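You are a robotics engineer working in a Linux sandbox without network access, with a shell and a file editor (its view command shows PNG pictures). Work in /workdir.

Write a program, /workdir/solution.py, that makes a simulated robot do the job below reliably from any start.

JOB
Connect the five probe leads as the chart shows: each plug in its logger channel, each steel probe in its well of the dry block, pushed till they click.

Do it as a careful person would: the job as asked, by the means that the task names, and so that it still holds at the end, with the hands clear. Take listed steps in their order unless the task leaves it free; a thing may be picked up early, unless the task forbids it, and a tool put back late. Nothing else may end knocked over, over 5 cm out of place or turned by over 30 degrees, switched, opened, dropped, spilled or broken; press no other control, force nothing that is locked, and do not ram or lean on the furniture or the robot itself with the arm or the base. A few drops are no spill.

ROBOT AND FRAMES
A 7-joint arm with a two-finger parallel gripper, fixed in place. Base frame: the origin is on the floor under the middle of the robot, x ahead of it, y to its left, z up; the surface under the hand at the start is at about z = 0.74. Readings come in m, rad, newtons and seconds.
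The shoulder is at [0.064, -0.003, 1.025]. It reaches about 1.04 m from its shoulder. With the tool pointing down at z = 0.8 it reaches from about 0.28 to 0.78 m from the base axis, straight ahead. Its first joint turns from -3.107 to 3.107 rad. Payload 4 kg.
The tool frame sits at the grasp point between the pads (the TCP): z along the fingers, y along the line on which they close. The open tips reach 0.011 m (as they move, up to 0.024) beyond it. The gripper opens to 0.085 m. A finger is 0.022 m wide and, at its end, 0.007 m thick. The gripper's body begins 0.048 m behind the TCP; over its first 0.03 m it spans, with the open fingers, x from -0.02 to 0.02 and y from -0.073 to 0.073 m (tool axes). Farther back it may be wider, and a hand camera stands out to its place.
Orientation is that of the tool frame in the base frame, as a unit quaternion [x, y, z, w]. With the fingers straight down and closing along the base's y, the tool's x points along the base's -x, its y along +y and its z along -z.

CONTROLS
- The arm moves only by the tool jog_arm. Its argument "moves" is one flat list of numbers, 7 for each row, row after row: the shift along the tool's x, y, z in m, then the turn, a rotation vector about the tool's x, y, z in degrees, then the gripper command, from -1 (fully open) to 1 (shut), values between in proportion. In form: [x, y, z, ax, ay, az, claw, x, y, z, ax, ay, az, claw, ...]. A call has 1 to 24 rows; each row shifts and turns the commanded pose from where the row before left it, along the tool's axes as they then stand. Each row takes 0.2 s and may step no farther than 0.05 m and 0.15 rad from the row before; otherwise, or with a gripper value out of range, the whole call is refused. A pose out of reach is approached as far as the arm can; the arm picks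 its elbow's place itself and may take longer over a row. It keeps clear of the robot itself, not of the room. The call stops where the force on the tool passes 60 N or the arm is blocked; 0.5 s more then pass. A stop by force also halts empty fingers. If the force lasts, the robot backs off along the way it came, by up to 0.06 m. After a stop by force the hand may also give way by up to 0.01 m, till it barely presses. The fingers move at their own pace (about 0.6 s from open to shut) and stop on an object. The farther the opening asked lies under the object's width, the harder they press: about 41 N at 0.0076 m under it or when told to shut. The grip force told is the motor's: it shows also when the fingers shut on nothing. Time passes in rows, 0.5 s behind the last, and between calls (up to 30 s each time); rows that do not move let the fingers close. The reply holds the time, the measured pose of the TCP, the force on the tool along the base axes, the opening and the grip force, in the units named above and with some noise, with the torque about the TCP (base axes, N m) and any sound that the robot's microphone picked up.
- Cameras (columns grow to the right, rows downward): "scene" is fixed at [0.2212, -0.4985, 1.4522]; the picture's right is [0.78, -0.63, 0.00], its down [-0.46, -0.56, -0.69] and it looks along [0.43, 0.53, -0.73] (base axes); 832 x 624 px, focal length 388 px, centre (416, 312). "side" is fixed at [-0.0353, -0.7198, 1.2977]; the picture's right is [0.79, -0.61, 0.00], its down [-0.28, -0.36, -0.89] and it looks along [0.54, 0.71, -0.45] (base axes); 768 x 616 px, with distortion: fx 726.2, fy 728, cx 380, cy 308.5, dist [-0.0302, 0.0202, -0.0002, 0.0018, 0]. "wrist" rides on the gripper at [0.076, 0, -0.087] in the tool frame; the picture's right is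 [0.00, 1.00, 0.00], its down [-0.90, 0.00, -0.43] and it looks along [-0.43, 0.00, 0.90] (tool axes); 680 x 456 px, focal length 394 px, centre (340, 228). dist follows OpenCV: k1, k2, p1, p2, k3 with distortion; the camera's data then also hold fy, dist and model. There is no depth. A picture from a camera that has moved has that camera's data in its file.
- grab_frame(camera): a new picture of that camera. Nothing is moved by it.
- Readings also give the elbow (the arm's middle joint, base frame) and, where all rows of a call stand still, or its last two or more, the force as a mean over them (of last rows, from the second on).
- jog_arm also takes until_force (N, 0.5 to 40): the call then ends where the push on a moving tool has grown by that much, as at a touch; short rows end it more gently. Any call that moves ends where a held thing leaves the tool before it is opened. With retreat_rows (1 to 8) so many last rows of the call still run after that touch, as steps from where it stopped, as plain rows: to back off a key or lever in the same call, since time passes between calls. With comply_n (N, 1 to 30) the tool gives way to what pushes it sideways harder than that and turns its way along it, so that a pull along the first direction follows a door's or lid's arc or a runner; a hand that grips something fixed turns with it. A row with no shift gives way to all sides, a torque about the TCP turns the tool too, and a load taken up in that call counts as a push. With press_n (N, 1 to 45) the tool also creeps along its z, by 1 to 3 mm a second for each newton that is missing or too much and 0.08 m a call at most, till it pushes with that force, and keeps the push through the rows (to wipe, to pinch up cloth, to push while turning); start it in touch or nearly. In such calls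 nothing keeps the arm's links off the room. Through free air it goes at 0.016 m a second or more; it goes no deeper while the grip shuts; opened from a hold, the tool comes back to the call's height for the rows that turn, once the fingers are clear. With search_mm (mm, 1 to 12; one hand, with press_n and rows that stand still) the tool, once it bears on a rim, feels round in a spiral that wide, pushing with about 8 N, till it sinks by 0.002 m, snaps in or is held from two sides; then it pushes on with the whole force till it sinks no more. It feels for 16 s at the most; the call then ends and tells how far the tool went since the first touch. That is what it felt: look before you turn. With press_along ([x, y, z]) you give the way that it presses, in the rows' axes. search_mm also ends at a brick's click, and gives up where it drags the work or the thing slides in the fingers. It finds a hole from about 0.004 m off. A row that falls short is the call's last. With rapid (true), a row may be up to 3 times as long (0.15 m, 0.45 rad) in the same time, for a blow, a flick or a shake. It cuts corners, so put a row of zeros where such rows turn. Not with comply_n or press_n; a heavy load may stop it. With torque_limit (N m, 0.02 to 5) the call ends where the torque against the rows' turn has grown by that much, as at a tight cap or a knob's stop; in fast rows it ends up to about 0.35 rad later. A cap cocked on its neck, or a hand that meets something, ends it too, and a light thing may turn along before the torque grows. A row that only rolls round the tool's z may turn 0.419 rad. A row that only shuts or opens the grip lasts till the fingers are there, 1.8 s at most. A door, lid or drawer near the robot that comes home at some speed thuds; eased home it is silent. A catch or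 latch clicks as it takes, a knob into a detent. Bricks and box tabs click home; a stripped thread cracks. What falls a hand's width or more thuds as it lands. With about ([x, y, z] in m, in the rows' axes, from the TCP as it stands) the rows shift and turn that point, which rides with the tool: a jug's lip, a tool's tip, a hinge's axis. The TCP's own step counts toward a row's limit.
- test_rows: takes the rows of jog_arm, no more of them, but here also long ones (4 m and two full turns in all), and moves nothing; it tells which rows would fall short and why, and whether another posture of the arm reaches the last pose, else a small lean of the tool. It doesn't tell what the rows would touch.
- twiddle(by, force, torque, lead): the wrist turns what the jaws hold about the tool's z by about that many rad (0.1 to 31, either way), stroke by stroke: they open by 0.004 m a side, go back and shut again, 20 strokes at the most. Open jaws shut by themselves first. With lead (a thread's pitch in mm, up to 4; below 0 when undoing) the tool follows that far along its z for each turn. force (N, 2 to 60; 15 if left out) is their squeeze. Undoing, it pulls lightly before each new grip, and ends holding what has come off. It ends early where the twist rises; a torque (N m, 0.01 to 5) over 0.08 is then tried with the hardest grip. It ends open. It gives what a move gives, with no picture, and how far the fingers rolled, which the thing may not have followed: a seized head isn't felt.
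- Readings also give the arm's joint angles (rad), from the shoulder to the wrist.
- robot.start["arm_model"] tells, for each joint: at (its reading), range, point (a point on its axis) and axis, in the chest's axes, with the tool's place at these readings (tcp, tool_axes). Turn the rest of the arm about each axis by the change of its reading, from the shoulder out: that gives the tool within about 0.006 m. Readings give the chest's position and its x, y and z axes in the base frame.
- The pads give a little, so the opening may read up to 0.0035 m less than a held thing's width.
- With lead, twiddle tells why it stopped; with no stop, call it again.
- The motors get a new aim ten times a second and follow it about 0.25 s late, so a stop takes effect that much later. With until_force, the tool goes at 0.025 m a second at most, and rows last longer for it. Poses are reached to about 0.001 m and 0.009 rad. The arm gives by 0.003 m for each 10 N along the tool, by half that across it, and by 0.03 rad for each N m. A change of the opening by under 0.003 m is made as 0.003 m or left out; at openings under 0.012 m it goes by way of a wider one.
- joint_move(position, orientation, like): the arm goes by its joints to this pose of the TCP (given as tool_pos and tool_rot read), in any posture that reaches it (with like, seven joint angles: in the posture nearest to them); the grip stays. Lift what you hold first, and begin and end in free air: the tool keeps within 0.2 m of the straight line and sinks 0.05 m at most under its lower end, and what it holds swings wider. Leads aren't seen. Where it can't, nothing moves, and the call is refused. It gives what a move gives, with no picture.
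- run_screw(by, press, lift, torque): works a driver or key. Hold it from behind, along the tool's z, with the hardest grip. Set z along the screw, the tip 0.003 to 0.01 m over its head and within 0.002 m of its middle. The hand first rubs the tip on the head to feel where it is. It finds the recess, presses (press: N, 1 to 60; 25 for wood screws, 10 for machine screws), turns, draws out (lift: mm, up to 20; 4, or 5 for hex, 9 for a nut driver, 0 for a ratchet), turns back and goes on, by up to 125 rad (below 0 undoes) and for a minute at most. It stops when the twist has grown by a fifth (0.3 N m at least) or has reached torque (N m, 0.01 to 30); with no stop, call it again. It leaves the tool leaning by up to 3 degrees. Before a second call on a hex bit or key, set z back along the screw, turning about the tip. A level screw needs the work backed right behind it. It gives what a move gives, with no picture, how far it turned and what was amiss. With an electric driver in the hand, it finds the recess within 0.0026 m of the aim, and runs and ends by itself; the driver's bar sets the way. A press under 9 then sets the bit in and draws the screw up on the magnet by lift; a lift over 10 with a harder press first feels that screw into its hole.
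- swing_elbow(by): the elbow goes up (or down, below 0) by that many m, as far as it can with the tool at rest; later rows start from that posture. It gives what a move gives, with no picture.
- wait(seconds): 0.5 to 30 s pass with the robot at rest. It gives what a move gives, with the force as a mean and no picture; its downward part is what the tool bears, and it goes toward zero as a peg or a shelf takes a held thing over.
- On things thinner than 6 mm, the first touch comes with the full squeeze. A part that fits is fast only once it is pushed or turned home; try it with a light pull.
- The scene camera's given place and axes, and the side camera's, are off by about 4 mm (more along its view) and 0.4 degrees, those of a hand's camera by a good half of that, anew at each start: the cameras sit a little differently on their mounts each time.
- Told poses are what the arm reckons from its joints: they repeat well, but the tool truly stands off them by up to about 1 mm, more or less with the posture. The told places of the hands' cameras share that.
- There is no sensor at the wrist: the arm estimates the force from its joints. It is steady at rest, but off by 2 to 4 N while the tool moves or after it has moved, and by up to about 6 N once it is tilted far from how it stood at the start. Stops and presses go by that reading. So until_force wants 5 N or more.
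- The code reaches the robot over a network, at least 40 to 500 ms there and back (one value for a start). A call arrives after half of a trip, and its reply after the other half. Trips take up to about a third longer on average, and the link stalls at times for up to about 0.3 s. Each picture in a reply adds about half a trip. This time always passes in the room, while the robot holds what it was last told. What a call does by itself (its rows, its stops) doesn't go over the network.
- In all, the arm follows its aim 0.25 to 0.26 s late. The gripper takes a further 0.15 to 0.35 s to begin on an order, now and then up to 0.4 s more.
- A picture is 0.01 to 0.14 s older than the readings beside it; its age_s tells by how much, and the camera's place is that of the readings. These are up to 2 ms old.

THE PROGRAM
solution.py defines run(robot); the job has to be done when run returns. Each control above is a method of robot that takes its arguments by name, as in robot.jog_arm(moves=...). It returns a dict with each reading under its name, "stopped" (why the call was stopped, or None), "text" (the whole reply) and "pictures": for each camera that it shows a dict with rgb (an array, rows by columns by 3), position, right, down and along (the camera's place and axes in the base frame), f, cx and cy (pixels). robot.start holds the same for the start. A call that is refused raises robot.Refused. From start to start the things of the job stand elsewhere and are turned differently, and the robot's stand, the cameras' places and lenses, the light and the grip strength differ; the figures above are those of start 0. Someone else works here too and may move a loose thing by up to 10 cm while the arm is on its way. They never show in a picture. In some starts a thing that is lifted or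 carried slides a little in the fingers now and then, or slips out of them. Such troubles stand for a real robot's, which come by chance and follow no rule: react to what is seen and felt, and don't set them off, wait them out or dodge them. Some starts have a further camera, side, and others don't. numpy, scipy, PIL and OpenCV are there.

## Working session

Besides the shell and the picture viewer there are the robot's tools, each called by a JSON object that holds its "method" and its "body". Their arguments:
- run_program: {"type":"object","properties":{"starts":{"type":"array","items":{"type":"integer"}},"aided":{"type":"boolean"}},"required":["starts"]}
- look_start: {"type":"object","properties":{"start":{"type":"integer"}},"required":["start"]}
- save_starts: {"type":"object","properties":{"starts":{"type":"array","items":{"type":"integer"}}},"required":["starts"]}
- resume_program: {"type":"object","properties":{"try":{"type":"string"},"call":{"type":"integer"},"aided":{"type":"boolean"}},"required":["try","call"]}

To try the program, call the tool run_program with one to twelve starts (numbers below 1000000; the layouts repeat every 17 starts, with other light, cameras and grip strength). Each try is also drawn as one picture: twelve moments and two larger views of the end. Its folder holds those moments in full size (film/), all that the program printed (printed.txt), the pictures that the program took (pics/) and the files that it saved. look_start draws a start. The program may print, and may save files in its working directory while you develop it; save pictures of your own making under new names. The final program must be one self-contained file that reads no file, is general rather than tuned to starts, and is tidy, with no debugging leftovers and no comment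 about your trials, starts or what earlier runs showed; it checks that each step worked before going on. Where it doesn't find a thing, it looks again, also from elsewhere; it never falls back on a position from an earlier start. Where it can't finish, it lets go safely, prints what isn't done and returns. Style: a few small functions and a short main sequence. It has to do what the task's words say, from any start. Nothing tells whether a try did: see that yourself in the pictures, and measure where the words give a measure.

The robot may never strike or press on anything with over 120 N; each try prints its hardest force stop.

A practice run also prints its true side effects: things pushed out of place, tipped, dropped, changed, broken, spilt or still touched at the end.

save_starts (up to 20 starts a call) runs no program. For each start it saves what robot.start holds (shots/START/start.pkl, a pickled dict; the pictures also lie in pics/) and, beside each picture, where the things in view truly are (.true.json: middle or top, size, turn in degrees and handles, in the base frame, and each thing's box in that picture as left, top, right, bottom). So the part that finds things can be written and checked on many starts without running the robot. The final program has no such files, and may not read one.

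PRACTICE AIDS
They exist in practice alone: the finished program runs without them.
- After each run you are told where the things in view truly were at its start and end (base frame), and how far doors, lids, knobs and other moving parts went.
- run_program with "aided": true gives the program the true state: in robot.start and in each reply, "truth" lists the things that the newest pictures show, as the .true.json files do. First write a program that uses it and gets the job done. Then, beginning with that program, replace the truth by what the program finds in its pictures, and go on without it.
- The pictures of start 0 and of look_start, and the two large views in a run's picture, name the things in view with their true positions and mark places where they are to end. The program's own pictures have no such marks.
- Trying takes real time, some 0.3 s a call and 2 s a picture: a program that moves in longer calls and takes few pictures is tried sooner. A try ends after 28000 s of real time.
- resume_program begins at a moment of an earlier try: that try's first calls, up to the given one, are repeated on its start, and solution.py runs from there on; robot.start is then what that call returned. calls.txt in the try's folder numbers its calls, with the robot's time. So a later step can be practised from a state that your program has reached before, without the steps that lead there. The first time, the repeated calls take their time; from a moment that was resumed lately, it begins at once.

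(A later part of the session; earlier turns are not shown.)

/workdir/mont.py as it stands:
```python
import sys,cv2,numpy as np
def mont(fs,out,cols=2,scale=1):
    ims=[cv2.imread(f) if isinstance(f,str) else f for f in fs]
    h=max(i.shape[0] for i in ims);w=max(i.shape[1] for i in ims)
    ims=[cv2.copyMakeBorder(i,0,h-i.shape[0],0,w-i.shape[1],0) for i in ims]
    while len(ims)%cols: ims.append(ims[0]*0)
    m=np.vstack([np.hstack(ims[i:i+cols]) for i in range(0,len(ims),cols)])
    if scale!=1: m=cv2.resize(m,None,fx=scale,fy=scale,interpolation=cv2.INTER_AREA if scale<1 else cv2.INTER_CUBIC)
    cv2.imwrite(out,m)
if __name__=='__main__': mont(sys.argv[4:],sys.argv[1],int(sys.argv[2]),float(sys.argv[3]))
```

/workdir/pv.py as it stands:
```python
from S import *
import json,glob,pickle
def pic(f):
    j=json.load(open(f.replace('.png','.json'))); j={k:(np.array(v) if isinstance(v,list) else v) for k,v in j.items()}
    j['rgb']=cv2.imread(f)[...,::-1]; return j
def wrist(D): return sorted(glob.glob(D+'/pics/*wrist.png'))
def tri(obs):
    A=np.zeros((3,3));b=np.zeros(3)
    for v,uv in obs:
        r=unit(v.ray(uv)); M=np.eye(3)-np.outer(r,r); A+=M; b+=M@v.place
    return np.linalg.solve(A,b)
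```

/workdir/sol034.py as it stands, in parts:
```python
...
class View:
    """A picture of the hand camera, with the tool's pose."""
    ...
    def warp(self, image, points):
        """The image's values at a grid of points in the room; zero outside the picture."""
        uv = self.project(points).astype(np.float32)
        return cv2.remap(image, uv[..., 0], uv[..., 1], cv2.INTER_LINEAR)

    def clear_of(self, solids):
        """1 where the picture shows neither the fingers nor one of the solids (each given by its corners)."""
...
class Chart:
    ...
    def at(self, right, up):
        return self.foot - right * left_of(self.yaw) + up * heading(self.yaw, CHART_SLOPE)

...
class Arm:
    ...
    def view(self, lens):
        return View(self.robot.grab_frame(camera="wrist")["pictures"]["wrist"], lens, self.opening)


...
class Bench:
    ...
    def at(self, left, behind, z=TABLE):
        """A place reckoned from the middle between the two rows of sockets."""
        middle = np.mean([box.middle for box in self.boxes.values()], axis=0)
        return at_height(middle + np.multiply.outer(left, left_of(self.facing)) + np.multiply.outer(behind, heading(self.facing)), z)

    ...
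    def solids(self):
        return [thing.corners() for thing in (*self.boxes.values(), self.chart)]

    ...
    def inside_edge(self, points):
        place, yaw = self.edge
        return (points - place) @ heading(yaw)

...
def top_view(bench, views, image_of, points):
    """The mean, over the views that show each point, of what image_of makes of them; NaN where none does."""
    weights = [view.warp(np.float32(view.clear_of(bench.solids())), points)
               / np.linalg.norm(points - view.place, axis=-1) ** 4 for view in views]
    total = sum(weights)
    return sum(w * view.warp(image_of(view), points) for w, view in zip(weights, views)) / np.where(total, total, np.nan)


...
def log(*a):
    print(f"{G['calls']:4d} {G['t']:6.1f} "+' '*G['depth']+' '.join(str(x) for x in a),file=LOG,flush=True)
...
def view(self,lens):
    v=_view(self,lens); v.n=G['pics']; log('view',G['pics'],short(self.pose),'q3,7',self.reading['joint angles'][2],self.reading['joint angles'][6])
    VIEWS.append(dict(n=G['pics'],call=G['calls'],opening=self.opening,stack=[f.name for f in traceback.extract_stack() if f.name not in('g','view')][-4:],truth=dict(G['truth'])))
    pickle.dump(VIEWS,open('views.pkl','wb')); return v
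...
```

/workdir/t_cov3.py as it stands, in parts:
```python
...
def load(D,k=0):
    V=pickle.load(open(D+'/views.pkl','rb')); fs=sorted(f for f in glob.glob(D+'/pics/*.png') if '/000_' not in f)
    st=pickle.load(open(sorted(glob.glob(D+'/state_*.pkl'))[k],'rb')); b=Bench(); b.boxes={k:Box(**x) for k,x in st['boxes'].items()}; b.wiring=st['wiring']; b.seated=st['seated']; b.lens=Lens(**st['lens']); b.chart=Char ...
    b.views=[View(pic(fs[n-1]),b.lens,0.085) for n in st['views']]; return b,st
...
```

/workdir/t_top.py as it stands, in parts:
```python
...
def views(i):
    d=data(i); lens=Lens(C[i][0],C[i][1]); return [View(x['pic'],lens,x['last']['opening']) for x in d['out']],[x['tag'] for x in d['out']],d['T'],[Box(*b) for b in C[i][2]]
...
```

```bash
cd /workdir && cat src/a_base.py src/a_hand.py src/c_boxes.py; cat dbg.py; cat build.py
```

```text
"""Connects five probe leads: each plug to its logger channel, each probe to its dry block well.

The hand camera finds the two boxes and the lead ends. An end is gripped by its barrel from above, with the
camera on the cable side, so that pin and socket can both be seen between the fingers.
Lengths are in metres and angles in radians.
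"""
from collections import Counter, defaultdict
from dataclasses import dataclass, replace
from functools import cache
from itertools import combinations, permutations, product
from statistics import harmonic_mean

import cv2
import numpy as np
from scipy.ndimage import map_coordinates
from scipy.optimize import least_squares, minimize
from scipy.spatial.transform import Rotation

TABLE = 0.74
UP = np.array([0.0, 0.0, 1.0])
COLOURS = ("red", "yellow", "green", "blue", "white")
OTHER = {"plug": "probe", "probe": "plug"}

BARREL_LENGTH, BARREL_RADIUS, BOOT_LENGTH, PIN_RADIUS = 0.030, 0.007, 0.010, 0.003
PIN_LENGTH = {"plug": 0.010, "probe": 0.040}
RIMS = ((-0.0407, 0.00175), (-0.0306, 0.0035), (-0.0005, 0.007))

LABELS = {"plug": "12345", "probe": "ABCDE"}
BOX_WIDTH, BOX_DEPTH = 0.2, 0.1
BOX_HEIGHT = {"plug": 0.087, "probe": 0.102}
SAFE_PUSH = {"plug": (12, 14, 16, 14, 12), "probe": (14, 16, 18, 16, 14)}
SOCKET_Z, SOCKET_PITCH, SOCKET_RADIUS = TABLE + 0.042, 0.04, 0.0032

CHART_WIDTH, CHART_HEIGHT, CHART_FOOT, CHART_SLOPE = 0.42, 0.30, 0.006, np.radians(60)
CHART_ROWS, CHART_COLUMN, BAR_LENGTH = 0.222 - 0.03 * np.arange(5), 0.137, 0.193

CLEAR_HEIGHT, HANG_HEIGHT = TABLE + 0.31, TABLE + 0.62
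HANG_OFFSET, SNAG_FORCE = 0.06, 8
GRIP_BEHIND, GRIP_TILT, GRIP_OPENING = 0.02, 0.14, 0.024

FINGERS_MIDDLE = np.array([0.011, 0.0, -0.008])
CAMERA_PLACE = np.array([0.0755, 0.0, -0.0868])
CAMERA_AXES = np.array([[0.0, 1.0, 0.0], [-0.90283, 0.0, -0.43], [-0.43, 0.0, 0.90283]])


# ---------------------------------------------------------------- geometry

def unit(v):
    return v / np.linalg.norm(v, axis=-1, keepdims=True)


def heading(yaw, pitch=0.0):
    return np.array([np.cos(yaw) * np.cos(pitch), np.sin(yaw) * np.cos(pitch), np.sin(pitch)])


def left_of(yaw):
    return heading(yaw + np.pi / 2)


def yaw_of(v):
    return np.arctan2(v[1], v[0])


def nearest_turn(angle, to):
    return to + (angle - to + np.pi) % (2 * np.pi) - np.pi


def at_height(point, z):
    return np.concatenate([np.asarray(point)[..., :2], np.full(np.shape(point)[:-1] + (1,), z)], axis=-1)


def flat_distance(a, b):
    return np.linalg.norm((np.asarray(a) - b)[..., :2], axis=-1)


def sample(image, uv):
    return map_coordinates(image, [uv[..., 1], uv[..., 0]], order=1, mode="nearest")


def blur(image, sigma):
    return cv2.GaussianBlur(image, (0, 0), sigma)


def ramp(x, low, high):
    return np.clip((x - low) / (high - low), 0, 1)


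def peak(values):
    """The index of the maximum, with its fraction."""
    top = np.clip(values.argmax(), 1, len(values) - 2)
    before, middle, after = values[top - 1:top + 2]
    return top + np.clip((before - after) / min(2 * (before - 2 * middle + after), -1e-9), -1, 1)


def climb(score, start, steps):
    """The nearby maximum of score, and the score there."""
    start, steps = np.asarray(start, float), np.asarray(steps, float)
    simplex = np.vstack([np.zeros(len(steps)), np.eye(len(steps))])
    best = minimize(lambda u: -score(start + u * steps), simplex[0], method="Nelder-Mead",
                    options={"initial_simplex": simplex, "xatol": 0.02, "fatol": 1e-4})
    return start + best.x * steps, -best.fun
# ---------------------------------------------------------------- the hand's shape

def finger_reach(opening):
    return np.interp(opening, [0.026, 0.055, 0.085], [0.024, 0.020, 0.011])


def hand_parts(opening):
    """The hand as convex parts in the tool frame, each given by two level rectangles (x0, x1, y0, y1, z)."""
    gap, tip, knuckle = opening / 2, finger_reach(opening), np.interp(opening, [0.024, 0.085], [0.065, 0.074])
    finger = [[(-0.011, 0.011, gap, gap + 0.007, tip), (-0.012, 0.012, gap, gap + 0.014, tip - 0.039)],
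              [(-0.02, 0.02, gap + 0.002, gap + 0.014, tip - 0.039), (-0.02, 0.02, 0.005, 0.02, -0.08)],
              [(-0.014, 0.014, gap + 0.003, gap + 0.029, tip - 0.044), (-0.014, 0.014, 0.02, knuckle, -0.065)],
              [(-0.02, 0.02, 0.02, knuckle, -0.065), (-0.038, 0.038, 0, 0.05, -0.095)]]
    body = [[(-0.038, 0.038, -0.038, 0.038, -0.095), (-0.048, 0.048, -0.048, 0.048, -0.3)],
            [(-0.057, -0.035, -0.017, 0.017, z) for z in (-0.082, -0.115)],
            [(0.063, 0.098, -0.017, 0.017, z) for z in (-0.082, -0.118)],
            [(0.035, 0.08, -0.045, 0.045, z) for z in (-0.135, -0.165)]]
    parts = np.array([[[(x, y, r[4]) for x, y in ((r[0], r[2]), (r[1], r[2]), (r[1], r[3]), (r[0], r[3]))] for r in part]
                      for part in finger + finger + body])
    parts[:len(finger), ..., 1] *= -1
    return parts


def hand_points(opening):
    """Points along the edges of the hand's parts, in the tool frame."""
    rings = np.linspace(*hand_parts(opening).swapaxes(0, 1), 6)
    return np.linspace(rings, np.roll(rings, 1, axis=2), 3, endpoint=False).reshape(-1, 3)
# ---------------------------------------------------------------- the logger and the dry block

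@dataclass
class Box:
    """The logger (takes plugs) or the dry block (takes probes): its middle socket and the way that pins go in."""
    takes: str
    middle: np.ndarray
    yaw: float

    def socket(self, index):
        return self.middle + np.multiply.outer(2 - np.asarray(index), left_of(self.yaw)) * SOCKET_PITCH

    def moved(self, change):
        return Box(self.takes, self.middle + [change[0], change[1], 0], self.yaw + change[2])

    def corners(self, margin=0.0):
        return np.array([at_height(self.middle + heading(self.yaw) * a + left_of(self.yaw) * b, z)
                         for a in (-margin, BOX_DEPTH + margin)
                         for b in (-BOX_WIDTH / 2 - margin, BOX_WIDTH / 2 + margin)
                         for z in (TABLE, TABLE + BOX_HEIGHT[self.takes] + margin)])

    def distance(self, points):
        offset = points - self.middle
        gaps = np.stack([np.abs(offset @ heading(self.yaw) - BOX_DEPTH / 2) - BOX_DEPTH / 2,
                         np.abs(offset @ left_of(self.yaw)) - BOX_WIDTH / 2,
                         points[..., 2] - TABLE - BOX_HEIGHT[self.takes]], axis=-1)
        return np.linalg.norm(np.maximum(gaps, 0), axis=-1) + np.minimum(gaps.max(axis=-1), 0)


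def glyph(character):
    """The character in narrow bold print, 22 mm high, at two pixels a millimetre."""
    canvas = np.zeros((200, 200), np.uint8)
    cv2.putText(canvas, character, (40, 150), cv2.FONT_HERSHEY_SIMPLEX, 5, 1, 1)
    x, y, width, height = cv2.boundingRect(canvas)
    strokes = cv2.resize(np.float32(canvas[y:y + height, x:x + width]), (round(16 * width / 70), 38), interpolation=cv2.INTER_AREA)
    margin = 36 - strokes.shape[1]
    strokes = np.pad(np.float32(strokes > 0), ((7, 7), (margin // 2, margin - margin // 2)))
    return blur(cv2.dilate(strokes, cv2.getStructuringElement(cv2.MORPH_ELLIPSE, (7, 7))), 1.5)


def fine_detail(image):
    detail = blur(image, 1) - blur(image, 3)
    return detail / np.sqrt(blur(detail ** 2, 6) + 9)


@cache
def printed_top(takes):
    """The vent slots and the sockets' labels on a box's top, at a pixel a millimetre, the front edge below."""
    across, behind = np.meshgrid(np.arange(-95, 96), np.arange(94, 3, -1))
    slots = ramp(np.abs(across % 9.85 - 4.925), 2.65, 1.65) * (np.abs(across) < 78) * ramp(np.abs(behind - 69.3), 19.5, 18.5)
    half_width, ink = (10, -1) if takes == "plug" else (13, 1)
    labels = np.zeros((91, 191))
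    for index, label in enumerate(LABELS[takes]):
        column = 15 + 40 * index
        labels[67:89, column - half_width:column + half_width + 1] = cv2.resize(glyph(label), (2 * half_width + 1, 22))
    return fine_detail(np.float32(100 * (ink * labels - slots)))


def seen_print(view, points):
    return fine_detail(view.warp(view.rgb, points)[..., 2]) * view.warp(view.clear_of_fingers, points)


def seen_top(view, box, margin=0.0):
    """What the view shows where printed_top would lie, and that far round it."""
    middle = at_height(box.middle + heading(box.yaw) * 0.049, TABLE + BOX_HEIGHT[box.takes])
    return seen_print(view, grid(middle, -left_of(box.yaw), -heading(box.yaw), 0.095 + margin, 0.045 + margin, 0.001))


def labels_agree(view, box):
    """Whether the labels over the sockets show where they should, rather than some sockets further along."""
    seen = seen_print(view, grid(box.middle + 0.027 * UP, -left_of(box.yaw), -UP, 0.195, 0.017, 0.001))
    match = cv2.matchTemplate(seen, printed_top(box.takes)[66:], cv2.TM_CCORR).max(axis=0)
    return abs(match.argmax() - 100) < 6


def top_likeness(view, box):
    """How well the view shows the box's top there: the slots and the labels count alike."""
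    pairs = zip(*(np.split(top, [55]) for top in (seen_top(view, box), printed_top(box.takes))))
    return np.mean([np.sum(seen * printed) / np.sqrt(np.sum(seen ** 2) * np.sum(printed ** 2) + 1) for seen, printed in pairs])


def find_top(view, box, reach, turn):
    """The likeness and the box that fit the view best, within that reach and turn of the given box."""
    def best_shift(angle):
        turned = box.moved([0, 0, angle])
        match = cv2.matchTemplate(seen_top(view, turned, reach), printed_top(box.takes), cv2.TM_CCORR)
        along, across = reach - np.array(np.unravel_index(match.argmax(), match.shape)) * 0.001
        return match.max(), [*(along * heading(turned.yaw) + across * left_of(turned.yaw))[:2], angle]

    start = max(map(best_shift, np.arange(-turn, turn, 0.035)))[1]
    change, likeness = climb(lambda change: top_likeness(view, box.moved(change)), start, [0.001, 0.001, 0.01])
    return likeness, box.moved(change)


def find_hole(view, place, yaw, reach):
    """The pixel of the empty socket that lies within reach of place, or None."""
    step, rim = 0.00025, 0.0055
    points = grid(place, left_of(yaw), UP, rim + reach, rim + reach, step)
    if not view.contains(view.project(points)).all():
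        return None
    radii = np.linalg.norm(grid(np.zeros(3), heading(0), UP, rim, rim, step), axis=2)
    disc = blur(np.float32(radii > SOCKET_RADIUS), 0.7 / view.pixels_per_metre(place) / step)
    match = cv2.matchTemplate(blur(view.warp(view.grey, points), 1), disc, cv2.TM_CCOEFF_NORMED)
    row, column = np.unravel_index(match.argmax(), match.shape)
    if match.max() < 0.75 or not (0 < row < len(match) - 1 and 0 < column < len(match) - 1):
        return None
    near = match[row - 1:row + 2, column - 1:column + 2]
    peak = [index + (a - c) / (2 * (a - 2 * b + c)) for index, (a, b, c) in ((column, near[1]), (row, near[:, 1]))]
    across, up = (np.array(peak) - (len(match) - 1) / 2) * step
    return view.project(place + across * left_of(yaw) + up * UP)


def sightings(views, box, reach):
    """(view, socket number, pixel) for each empty socket that a view shows from in front."""
    found = []
    for view in views:
        for index in range(5):
            if unit(box.socket(index) - view.place) @ heading(box.yaw) > 0.35:
                pixel = find_hole(view, box.socket(index), box.yaw, reach)
                if pixel is not None:
                    found.append((view, index, pixel))
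    return found


def finger_column(views):
    """The column of the hand camera's pictures in which FINGERS_MIDDLE shows: the fingers are mirror images about it."""
    view, step = views[0], 0.0002
    points = view.from_tool(grid(FINGERS_MIDDLE, left_of(0), UP, 0.064, 0.014, step))
    edges = np.median([np.gradient(blur(view.warp(np.log(v.grey + 20), points), 1.5), axis=1) for v in views], axis=0)
    symmetry = sum(np.convolve(row, -row) for row in edges)
    return view.project(view.from_tool(FINGERS_MIDDLE + left_of(0) * (peak(symmetry) - edges.shape[1] + 1) * step / 2))[0]


def adjust(boxes, seen, views, lens):
    """The boxes' poses and the camera's seat that best explain the sightings (one list a box) and the fingers."""
    def unpack(x):
        return [box.moved(x[6 + 3 * i:9 + 3 * i]) for i, box in enumerate(boxes)], replace(lens, mount=x[:6])

    def misses(x):
        trial_boxes, trial_lens = unpack(x)
        pixels = [view.use(trial_lens).project(box.socket(index)) - pixel
                  for box, found in zip(trial_boxes, seen) for view, index, pixel in found]
        fingers = views[0].use(trial_lens).project(views[0].from_tool(FINGERS_MIDDLE))[:1] - column
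        return np.concatenate(pixels + [5 * fingers, x[:3] / 0.003, x[3:6] / 0.003])

    column = finger_column(views)
    return unpack(least_squares(misses, np.r_[lens.mount, np.zeros(3 * len(boxes))], loss="soft_l1", x_scale=0.001).x)
np.set_printoptions(precision=4,suppress=True,linewidth=220)
import pickle,time as _time,traceback,base64
STD=('time','tool_pos','tool_rot','wrist_force','moment','opening','finger_force','joint angles','elbow',"joints allow a turn about the tool's z of",'chest position','chest axes','mean force')
LOG=open('log.txt','w'); G={'calls':0,'pics':0,'depth':0,'t':0,'truth':{},'verbose':None}; VIEWS=[]
def log(*a):
    print(f"{G['calls']:4d} {G['t']:6.1f} "+' '*G['depth']+' '.join(str(x) for x in a),file=LOG,flush=True)
class Spy:
    def __init__(s,r): s.r=r; s.start=r.start; s.Refused=r.Refused
    def __getattr__(s,n):
        f=getattr(s.r,n)
        def g(**k):
            r=f(**k); G['calls']+=1; G['t']=r.get('time',G['t'])
            for t in r.get('truth') or []: G['truth'][t['name']]=t
            if n=='grab_frame': G['pics']+=1
            else:
                extra=[x[:150] for x in r['text'].split('\n') if x.split(':')[0] not in STD]
                if G['verbose'] is not None:
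                    S=G['verbose']; A=np.array([heading(S.yaw),left_of(S.yaw),UP])
                    log('.',(A@(np.array(r['tool_pos'])-S.place)*1000).round(1),'F',(A@r['wrist_force']).round(1),'M',(A@r['moment']).round(2),'op',r['opening'],{a:b for a,b in k.items() if a not in('moves','press_along','about')},extra)
                elif extra: log('.',n,r['tool_pos'],r['wrist_force'],extra)
                q=r['joint angles']
                if abs(q[2])>0.8 and abs(q[2]-G.get('q3',0))>0.3: log('. SWIVEL',q,r['tool_pos'])
                G['q3']=q[2]
            return r
        return g
def short(x):
    if isinstance(x,Pose): return f"P({x.place} y{x.yaw:.2f} t{x.tilt:.2f} r{x.roll:.2f})"
    if isinstance(x,End): return f"E({x.colour} {x.middle[:2]} y{x.yaw:.2f} q{x.quality:.0f})"
    if isinstance(x,Grasp): return f"G({short(x.end)} {short(x.pose)} direct={x.direct} c{x.cost:.2f})"
    if isinstance(x,Hold): return f"H({x.colour} {x.kind} {x.front} t{x.tilt:.3f})"
    if isinstance(x,Box): return f"B({x.takes} {x.middle[:2]} {np.degrees(x.yaw):.2f})"
    if isinstance(x,(Arm,Bench,View)): return ''
    if isinstance(x,(list,tuple)): return '['+' '.join(short(y) for y in x)+']'
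    if isinstance(x,np.ndarray) and x.size>12: return 'arr'
    if isinstance(x,float): return f'{x:.4f}'
    return str(x)
def wrap(name,before=None,after=None,quiet=False):
    if name not in globals(): return
    f=globals()[name]
    def g(*a,**k):
        if not quiet: log(name,short(a)[:260])
        G['depth']+=1
        try:
            if before: before(*a,**k)
            r=f(*a,**k)
            if after: after(r,*a,**k)
        except Mishap as m:
            log('!!',name,m); raise
        finally:
            G['depth']-=1
            if name in('enter','push_home','draw_out'): G['verbose']=None
        if name!='options' and not(name=='cable_in_front' and r<10) and r is not None and short(r).strip('[] '): log(name,'->',short(r)[:400])
        return r
    globals()[name]=g
_view=Arm.view
def view(self,lens):
    v=_view(self,lens); v.n=G['pics']; log('view',G['pics'],short(self.pose),'q3,7',self.reading['joint angles'][2],self.reading['joint angles'][6])
    VIEWS.append(dict(n=G['pics'],call=G['calls'],opening=self.opening,stack=[f.name for f in traceback.extract_stack() if f.name not in('g','view')][-4:],truth=dict(G['truth'])))
    pickle.dump(VIEWS,open('views.pkl','wb')); return v
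Arm.view=view
def scene(arm,tag):
    if SCENES: arm.robot.grab_frame(camera='scene'); log('scene',G['pics'],tag)
def dump(arm,bench):
    st=dict(lens=bench.lens.__dict__,boxes={k:b.__dict__ for k,b in bench.boxes.items()},chart=bench.chart and bench.chart.__dict__,wiring=bench.wiring,edge=bench.edge,seated=bench.seated,misses=bench.misses,shoulder=arm.shoulder,claw=arm.claw,views=[v.n for v in bench.views])
    pickle.dump(st,open(f"state_{G['calls']:04d}.pkl",'wb'))
def true_hold(P,colour):
    c=[(np.linalg.norm(np.array(t['centre'])-P.from_tool(np.array([-0.01,0,0.02]))),k,t) for k,t in G['truth'].items() if k in(colour+' plug',colour+' probe')]
    if not c or min(c,key=lambda x:x[0])[0]>0.04: return None
    _,k,t=min(c,key=lambda x:x[0]); pitch=np.radians(t.get('tilt',90)-90)
    front=np.array(t['centre'])+heading(P.yaw,pitch)*(0.015 if 'plug' in k else 0)
    dy=np.radians(t['yaw']-90)-P.yaw
    return Hold(*k.split(),(front-P.place)@P.axes,P.tilt-pitch),np.degrees((dy+np.pi/2)%np.pi-np.pi/2)
def cmp_hold(P,hold):
    t=true_hold(P,hold.colour)
    if t:
        T,dy=t; L=PIN_LENGTH[hold.kind]
        log('TRUE',T.kind,'WRONG KIND' if T.kind!=hold.kind else '','tip true-est',(Pose(np.zeros(3),0,hold.tilt).axes@(T.point(L,0)-hold.point(L,0))*1000).round(1),'pitch true %.1f est %.1f dyaw %.1f'%(np.degrees(P.tilt-T.tilt),np.degrees(P.tilt-hold.tilt),dy))
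def set_verbose(*a): G['verbose']=[x for x in a if isinstance(x,Pose)][0]
def after_pick(r,arm,bench,*a):
    G['bench']=bench
    if a[0].direct: cmp_hold(arm.pose,r)
def after_measure(r,view,hold): cmp_hold(Pose.of(view.tool_place,view.tool_axes,0),r)
def true_box(kind):
    for k,t in G['truth'].items():
        if k==('logger' if kind=='plug' else 'dry block'): return t
def after_line(home,arm,bench,hold,socket):
    box=bench.boxes[hold.kind]; A=np.array([heading(box.yaw),left_of(box.yaw),UP])
    log('aim-model',(A@(socket-bench.socket(hold.colour,hold.kind))*1000).round(1),'hole-aim',G.get('hole') if G.get('hole') is None else (A@(G['hole']-socket)*1000).round(1))
_find_hole=find_hole
def find_hole(view,place,yaw,reach):
    px=_find_hole(view,place,yaw,reach); w=heading(yaw)
    G['hole']=None if px is None else view.place+view.ray(px)*((place-view.place)@w)/(view.ray(px)@w)
    return px
def after_check(r,arm,bench,takes):
    b=bench.boxes[takes]; o=G.setdefault('box0',{}).get(takes)
    if o and (flat_distance(b.middle,o.middle)>0.002 or abs(b.yaw-o.yaw)>0.01): log('box moved',takes,((b.middle-o.middle)*1000).round(1)[:2],np.degrees(b.yaw-o.yaw).round(2))
    G['box0'][takes]=b
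def after_boxes(r,arm,bench):
    G['box0']=dict(bench.boxes); log(short(list(bench.boxes.values())),bench.lens)
def after_choose(r,arm,bench,*a):
    dump(arm,bench)
SCENES=True
for n in('find_box','study_chart','survey','look_closely','carry_hanging','carry_tethered','set_down','aim'): wrap(n)
for n in('read_chart','find_front_edge','loose_ends','landing_spot'): wrap(n,quiet=True)
wrap('options',quiet=True,after=lambda r,a,b,v,c:log('OPT',c,[(round(float(x[0]),1),int(x[1].direct),int(x[1].end.quality)) for x in r]) )
wrap('find_boxes',after=after_boxes)
wrap('check_box',after=after_check)
wrap('seating_gap',quiet=True,after=lambda r,b,v,c,k:G.setdefault('gaps',{}).update({c[0]+k[1]:r and round(float(r)*1000,1)}))
wrap('choose',after=after_choose)
wrap('take'); wrap('lift',after=after_pick); wrap('long_pin_edges',quiet=True); wrap('press_again'); wrap('labels_agree',quiet=True)
wrap('measure_hold',quiet=True,after=after_measure); wrap('line_up',quiet=True,after=after_line)
wrap('seat',before=lambda arm,*a:scene(arm,'seat'))
wrap('enter',before=set_verbose); wrap('push_home',before=set_verbose)
wrap('draw_out',before=set_verbose); wrap('comb'); wrap('push_from_farther_back')
wrap('cable_in_front',quiet=True)
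wrap('connect')
_run=run
def run(robot):
    t0=_time.time()
    try: _run(Spy(robot))
    except Exception: log(traceback.format_exc()); print(traceback.format_exc()[-600:])
    print(*[f'{k}:{v}' for k,v in G.get('gaps',{}).items() if v is None or abs(v)>1.5],end=' '); print('calls',G['calls'],'pics',G['pics'],'t',G['t'],'real',round(_time.time()-t0),'cpu',round(_time.process_time()))
import glob,sys
def source(): return '\n\n\n'.join(open(f).read().strip('\n') for f in sorted(glob.glob('/workdir/src/*.py')))+'\n'
if __name__=='__main__':
    s=source()
    for f in sys.argv[1:]: s+='\n\n'+open(f).read()
    open('/workdir/solution.py','w').write(s)
```

```bash
cd /workdir && cat S.py | head -20; cat > t_tc.py <<'E'
from t_cov3 import *
import sys
def patch_colour(b,views):
    points=b.at(*np.mgrid[-0.3:0.3:0.005,-0.09:-0.03:0.005])
    seen=[view.warp(view.rgb,points)[view.warp(view.clear_of(b.solids()[:2]),points)>0] for view in views]
    return np.median(np.vstack(seen),axis=0),[len(s) for s in seen]
for D in sys.argv[1:]:
    try: b,st=load(D)
    except Exception as e: print(D,e); continue
    V=pickle.load(open(D+'/views.pkl','rb')); fs=sorted(f for f in glob.glob(D+'/pics/*.png') if '/000_' not in f)
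    vs=[View(pic(fs[v['n']-1]),b.lens,v['opening']) for v in V[:25] if 'find_boxes' in v['stack']]
    c,n=patch_colour(b,vs); o=b.lens.table_colour
    P=b.at(*np.mgrid[-0.55:0.55:0.01,-0.08:0.2:0.01]); t=np.dstack([top_view(b,b.views,lambda v:v.rgb[...,i],P) for i in range(3)]).reshape(-1,3); t=np.nanmedian(t,axis=0)
    f=lambda c:'%3.0f %+.3f %+.3f'%(c.mean(),np.log(c[0]/c[1]),np.log(c[2]/c[1]))
    print(D[5:].ljust(12),'old',f(o),'| new',f(c),'| survey',f(t),'| edge %.3f'%b.inside_edge(b.at(0,0)),len(vs),min(b.inside_edge(x.middle) for x in b.boxes.values()).round(3),flush=True)
E
python3 t_tc.py runs/031_* runs/033_* runs/034_*
```

```text
from build import source
open('/workdir/_s.py','w').write(source())
from _s import *
np.set_printoptions(precision=4,suppress=True,linewidth=200)
031_start31  old 111 -0.112 +0.084 | new  96 -0.104 +0.101 | survey 133 -0.113 +0.081 | edge 0.175 9 0.155
031_start32  old 117 -0.090 +0.092 | new  88 -0.082 +0.085 | survey 128 -0.097 +0.092 | edge 0.175 9 0.148
031_start33  old 129 -0.028 +0.031 | new 128 -0.055 +0.108 | survey 154 -0.060 +0.117 | edge 0.180 9 0.171
031_start34  old 122 -0.099 +0.037 | new 100 -0.090 +0.043 | survey 126 -0.100 +0.040 | edge 0.155 9 0.134
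031_start35  old 129 -0.098 +0.081 | new 108 -0.083 +0.064 | survey 148 -0.098 +0.086 | edge 0.215 9 0.208
031_start36  old 108 -0.068 +0.109 | new  87 -0.073 +0.114 | survey 114 -0.075 +0.113 | edge 0.178 9 0.164
031_start37  old 121 -0.006 +0.047 | new 115 -0.027 +0.085 | survey 157 -0.036 +0.082 | edge 0.163 9 0.127
031_start38  old 128 -0.027 +0.068 | new  96 +0.000 +0.063 | survey 127 -0.022 +0.062 | edge 0.180 9 0.167
031_start39  old 100 -0.152 +0.060 | new 102 -0.217 +0.167 | survey 132 -0.231 +0.178 | edge 0.215 9 0.212
031_start40  old 112 -0.070 +0.086 | new  84 -0.042 +0.071 | survey 128 -0.069 +0.088 | edge 0.170 9 0.13
031_start41  old 116 -0.109 +0.073 | new  96 -0.104 +0.067 | survey 129 -0.116 +0.089 | edge 0.167 9 0.148
031_start42  old 124 -0.023 +0.052 | new 113 -0.025 +0.071 | survey 140 -0.037 +0.067 | edge 0.153 9 0.151
033_start43  old 125 -0.102 +0.050 | new 103 -0.111 +0.064 | survey 152 -0.127 +0.083 | edge 0.165 9 0.151
033_start44  old 127 -0.132 +0.101 | new 106 -0.111 +0.113 | survey 132 -0.127 +0.105 | edge 0.178 9 0.177
033_start45  old 124 -0.039 +0.066 | new 122 -0.043 +0.108 | survey 153 -0.045 +0.087 | edge 0.189 9 0.18
033_start46  old 125 -0.067 +0.080 | new  97 -0.059 +0.077 | survey 131 -0.077 +0.094 | edge 0.160 9 0.156
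033_start47  old 120 -0.168 +0.162 | new  94 -0.145 +0.159 | survey 138 -0.169 +0.159 | edge 0.189 9 0.174
033_start48  old 129 -0.065 +0.040 | new 130 -0.070 +0.066 | survey 161 -0.070 +0.051 | edge 0.175 9 0.155
033_start49  old 118 -0.099 +0.093 | new  89 -0.084 +0.090 | survey 124 -0.101 +0.092 | edge 0.175 9 0.148
033_start50  old 117 -0.011 -0.014 | new 111 -0.038 +0.012 | survey 159 -0.044 +0.017 | edge 0.180 9 0.171
033_start51  old 101 -0.031 +0.043 | new  92 -0.032 +0.049 | survey 106 -0.039 +0.045 | edge 0.160 9 0.139
033_start52  old 123 -0.082 +0.091 | new 104 -0.061 +0.074 | survey 131 -0.075 +0.092 | edge 0.215 9 0.208
033_start53  old 122 -0.094 +0.092 | new  89 -0.083 +0.092 | survey 119 -0.085 +0.089 | edge 0.178 9 0.164
033_start57  old 134 -0.092 +0.049 | new  98 -0.084 +0.065 | survey 147 -0.096 +0.069 | edge 0.170 9 0.13
034_start54  old 122 -0.064 -0.031 | new 128 -0.102 +0.081 | survey 171 -0.105 +0.079 | edge 0.169 9 0.137
034_start55  old 122 -0.081 +0.109 | new  91 -0.059 +0.103 | survey 126 -0.083 +0.109 | edge 0.180 9 0.167
034_start56  old 117 -0.007 +0.021 | new 103 +0.007 +0.008 | survey 128 -0.017 +0.022 | edge 0.205 9 0.204
034_start58  old 124 +0.019 +0.010 | new 105 +0.017 +0.006 | survey 138 +0.008 +0.017 | edge 0.167 9 0.148
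034_start59  old 124 -0.041 +0.098 | new 104 -0.041 +0.117 | survey 140 -0.054 +0.105 | edge 0.153 9 0.152
034_start60  old 117 -0.047 +0.036 | new 106 -0.067 +0.090 | survey 141 -0.088 +0.102 | edge 0.165 9 0.151
034_start61  old 121 -0.060 +0.045 | new 102 -0.044 +0.044 | survey 127 -0.062 +0.045 | edge 0.178 9 0.177
034_start62  old 104 -0.041 -0.095 | new 108 -0.114 +0.103 | survey 162 -0.093 +0.067 | edge 0.180 9 0.179
034_start63  old 111 -0.050 -0.045 | new 121 -0.079 +0.067 | survey 178 -0.088 +0.076 | edge 0.160 9 0.16
034_start64  old 116 -0.075 +0.084 | new  92 -0.058 +0.081 | survey 124 -0.083 +0.088 | edge 0.179 9 0.164
034_start65  old 116 -0.040 +0.062 | new 130 -0.059 +0.108 | survey 162 -0.059 +0.085 | edge 0.175 9 0.156
034_start66  old 106 -0.087 +0.036 | new  74 -0.077 +0.031 | survey 104 -0.088 +0.037 | edge 0.175 9 0.148
```

```bash
cd /workdir && sed -i 's/-0.3:0.3:0.005,-0.09:-0.03:0.005/-0.45:0.45:0.01,-0.09:0.12:0.01/' t_tc.py && python3 t_tc.py runs/031_* runs/033_* runs/034_* | cut -c1-95; grep -n "bench.solids\|\.solids()" src/*.py | head -20
```

```text
031_start31  old 111 -0.112 +0.084 | new 103 -0.099 +0.092 | survey 133 -0.113 +0.081 | edge 0.
031_start32  old 117 -0.090 +0.092 | new 102 -0.080 +0.083 | survey 128 -0.097 +0.092 | edge 0.
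031_start33  old 129 -0.028 +0.031 | new 144 -0.055 +0.112 | survey 154 -0.060 +0.117 | edge 0.
031_start34  old 122 -0.099 +0.037 | new 107 -0.087 +0.037 | survey 126 -0.100 +0.040 | edge 0.
031_start35  old 129 -0.098 +0.081 | new 125 -0.080 +0.077 | survey 148 -0.098 +0.086 | edge 0.
031_start36  old 108 -0.068 +0.109 | new  99 -0.057 +0.105 | survey 114 -0.075 +0.113 | edge 0.
031_start37  old 121 -0.006 +0.047 | new 136 -0.038 +0.078 | survey 157 -0.036 +0.082 | edge 0.
031_start38  old 128 -0.027 +0.068 | new 109 +0.004 +0.060 | survey 127 -0.022 +0.062 | edge 0.
031_start39  old 100 -0.152 +0.060 | new 115 -0.223 +0.171 | survey 132 -0.231 +0.178 | edge 0.
031_start40  old 112 -0.070 +0.086 | new 101 -0.043 +0.082 | survey 128 -0.069 +0.088 | edge 0.
031_start41  old 116 -0.109 +0.073 | new 107 -0.113 +0.084 | survey 129 -0.116 +0.089 | edge 0.
031_start42  old 124 -0.023 +0.052 | new 120 -0.024 +0.075 | survey 140 -0.037 +0.067 | edge 0.
033_start43  old 125 -0.102 +0.050 | new 138 -0.119 +0.074 | survey 152 -0.127 +0.083 | edge 0.
033_start44  old 127 -0.132 +0.101 | new 116 -0.106 +0.106 | survey 132 -0.127 +0.105 | edge 0.
033_start45  old 124 -0.039 +0.066 | new 131 -0.046 +0.099 | survey 153 -0.045 +0.087 | edge 0.
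033_start46  old 125 -0.067 +0.080 | new 112 -0.061 +0.082 | survey 131 -0.077 +0.094 | edge 0.
033_start47  old 120 -0.168 +0.162 | new 108 -0.148 +0.156 | survey 138 -0.169 +0.159 | edge 0.
033_start48  old 129 -0.065 +0.040 | new 138 -0.067 +0.056 | survey 161 -0.070 +0.051 | edge 0.
033_start49  old 118 -0.099 +0.093 | new 103 -0.083 +0.095 | survey 124 -0.101 +0.092 | edge 0.
033_start50  old 117 -0.011 -0.014 | new 131 -0.030 +0.019 | survey 159 -0.044 +0.017 | edge 0.
033_start51  old 101 -0.031 +0.043 | new  96 -0.032 +0.044 | survey 106 -0.039 +0.045 | edge 0.
033_start52  old 123 -0.082 +0.091 | new 118 -0.066 +0.089 | survey 131 -0.075 +0.092 | edge 0.
033_start53  old 122 -0.094 +0.092 | new 100 -0.066 +0.081 | survey 119 -0.085 +0.089 | edge 0.
033_start57  old 134 -0.092 +0.049 | new 120 -0.077 +0.063 | survey 147 -0.096 +0.069 | edge 0.
034_start54  old 122 -0.064 -0.031 | new 153 -0.106 +0.069 | survey 171 -0.105 +0.079 | edge 0.
034_start55  old 122 -0.081 +0.109 | new 103 -0.056 +0.097 | survey 126 -0.083 +0.109 | edge 0.
034_start56  old 117 -0.007 +0.021 | new 113 +0.000 +0.010 | survey 128 -0.017 +0.022 | edge 0.
034_start58  old 124 +0.019 +0.010 | new 114 +0.015 +0.017 | survey 138 +0.008 +0.017 | edge 0.
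034_start59  old 124 -0.041 +0.098 | new 113 -0.031 +0.120 | survey 140 -0.054 +0.105 | edge 0.
034_start60  old 117 -0.047 +0.036 | new 132 -0.079 +0.095 | survey 141 -0.088 +0.102 | edge 0.
034_start61  old 121 -0.060 +0.045 | new 112 -0.036 +0.035 | survey 127 -0.062 +0.045 | edge 0.
034_start62  old 104 -0.041 -0.095 | new 140 -0.100 +0.083 | survey 162 -0.093 +0.067 | edge 0.
034_start63  old 111 -0.050 -0.045 | new 145 -0.081 +0.070 | survey 178 -0.088 +0.076 | edge 0.
034_start64  old 116 -0.075 +0.084 | new 108 -0.065 +0.081 | survey 124 -0.083 +0.088 | edge 0.
034_start65  old 116 -0.040 +0.062 | new 139 -0.057 +0.092 | survey 162 -0.059 +0.085 | edge 0.
034_start66  old 106 -0.087 +0.036 | new  86 -0.072 +0.032 | survey 104 -0.088 +0.037 | edge 0.
src/g_bench.py:118:    weights = [view.warp(np.float32(view.clear_of(bench.solids())), points)
src/g_bench.py:150:    found = [end for view in views for end in find_ends(view, colour, view.clear_of(bench.solids()))]
src/h_grasp.py:60:        own, other = view.mask(colour) * view.clear_of(bench.solids()), np.maximum(view.clutter(colour) - view.mask(colour), 0)
src/h_grasp.py:72:        ends = find_ends(view, grasp.end.colour, view.clear_of(bench.solids()))
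```

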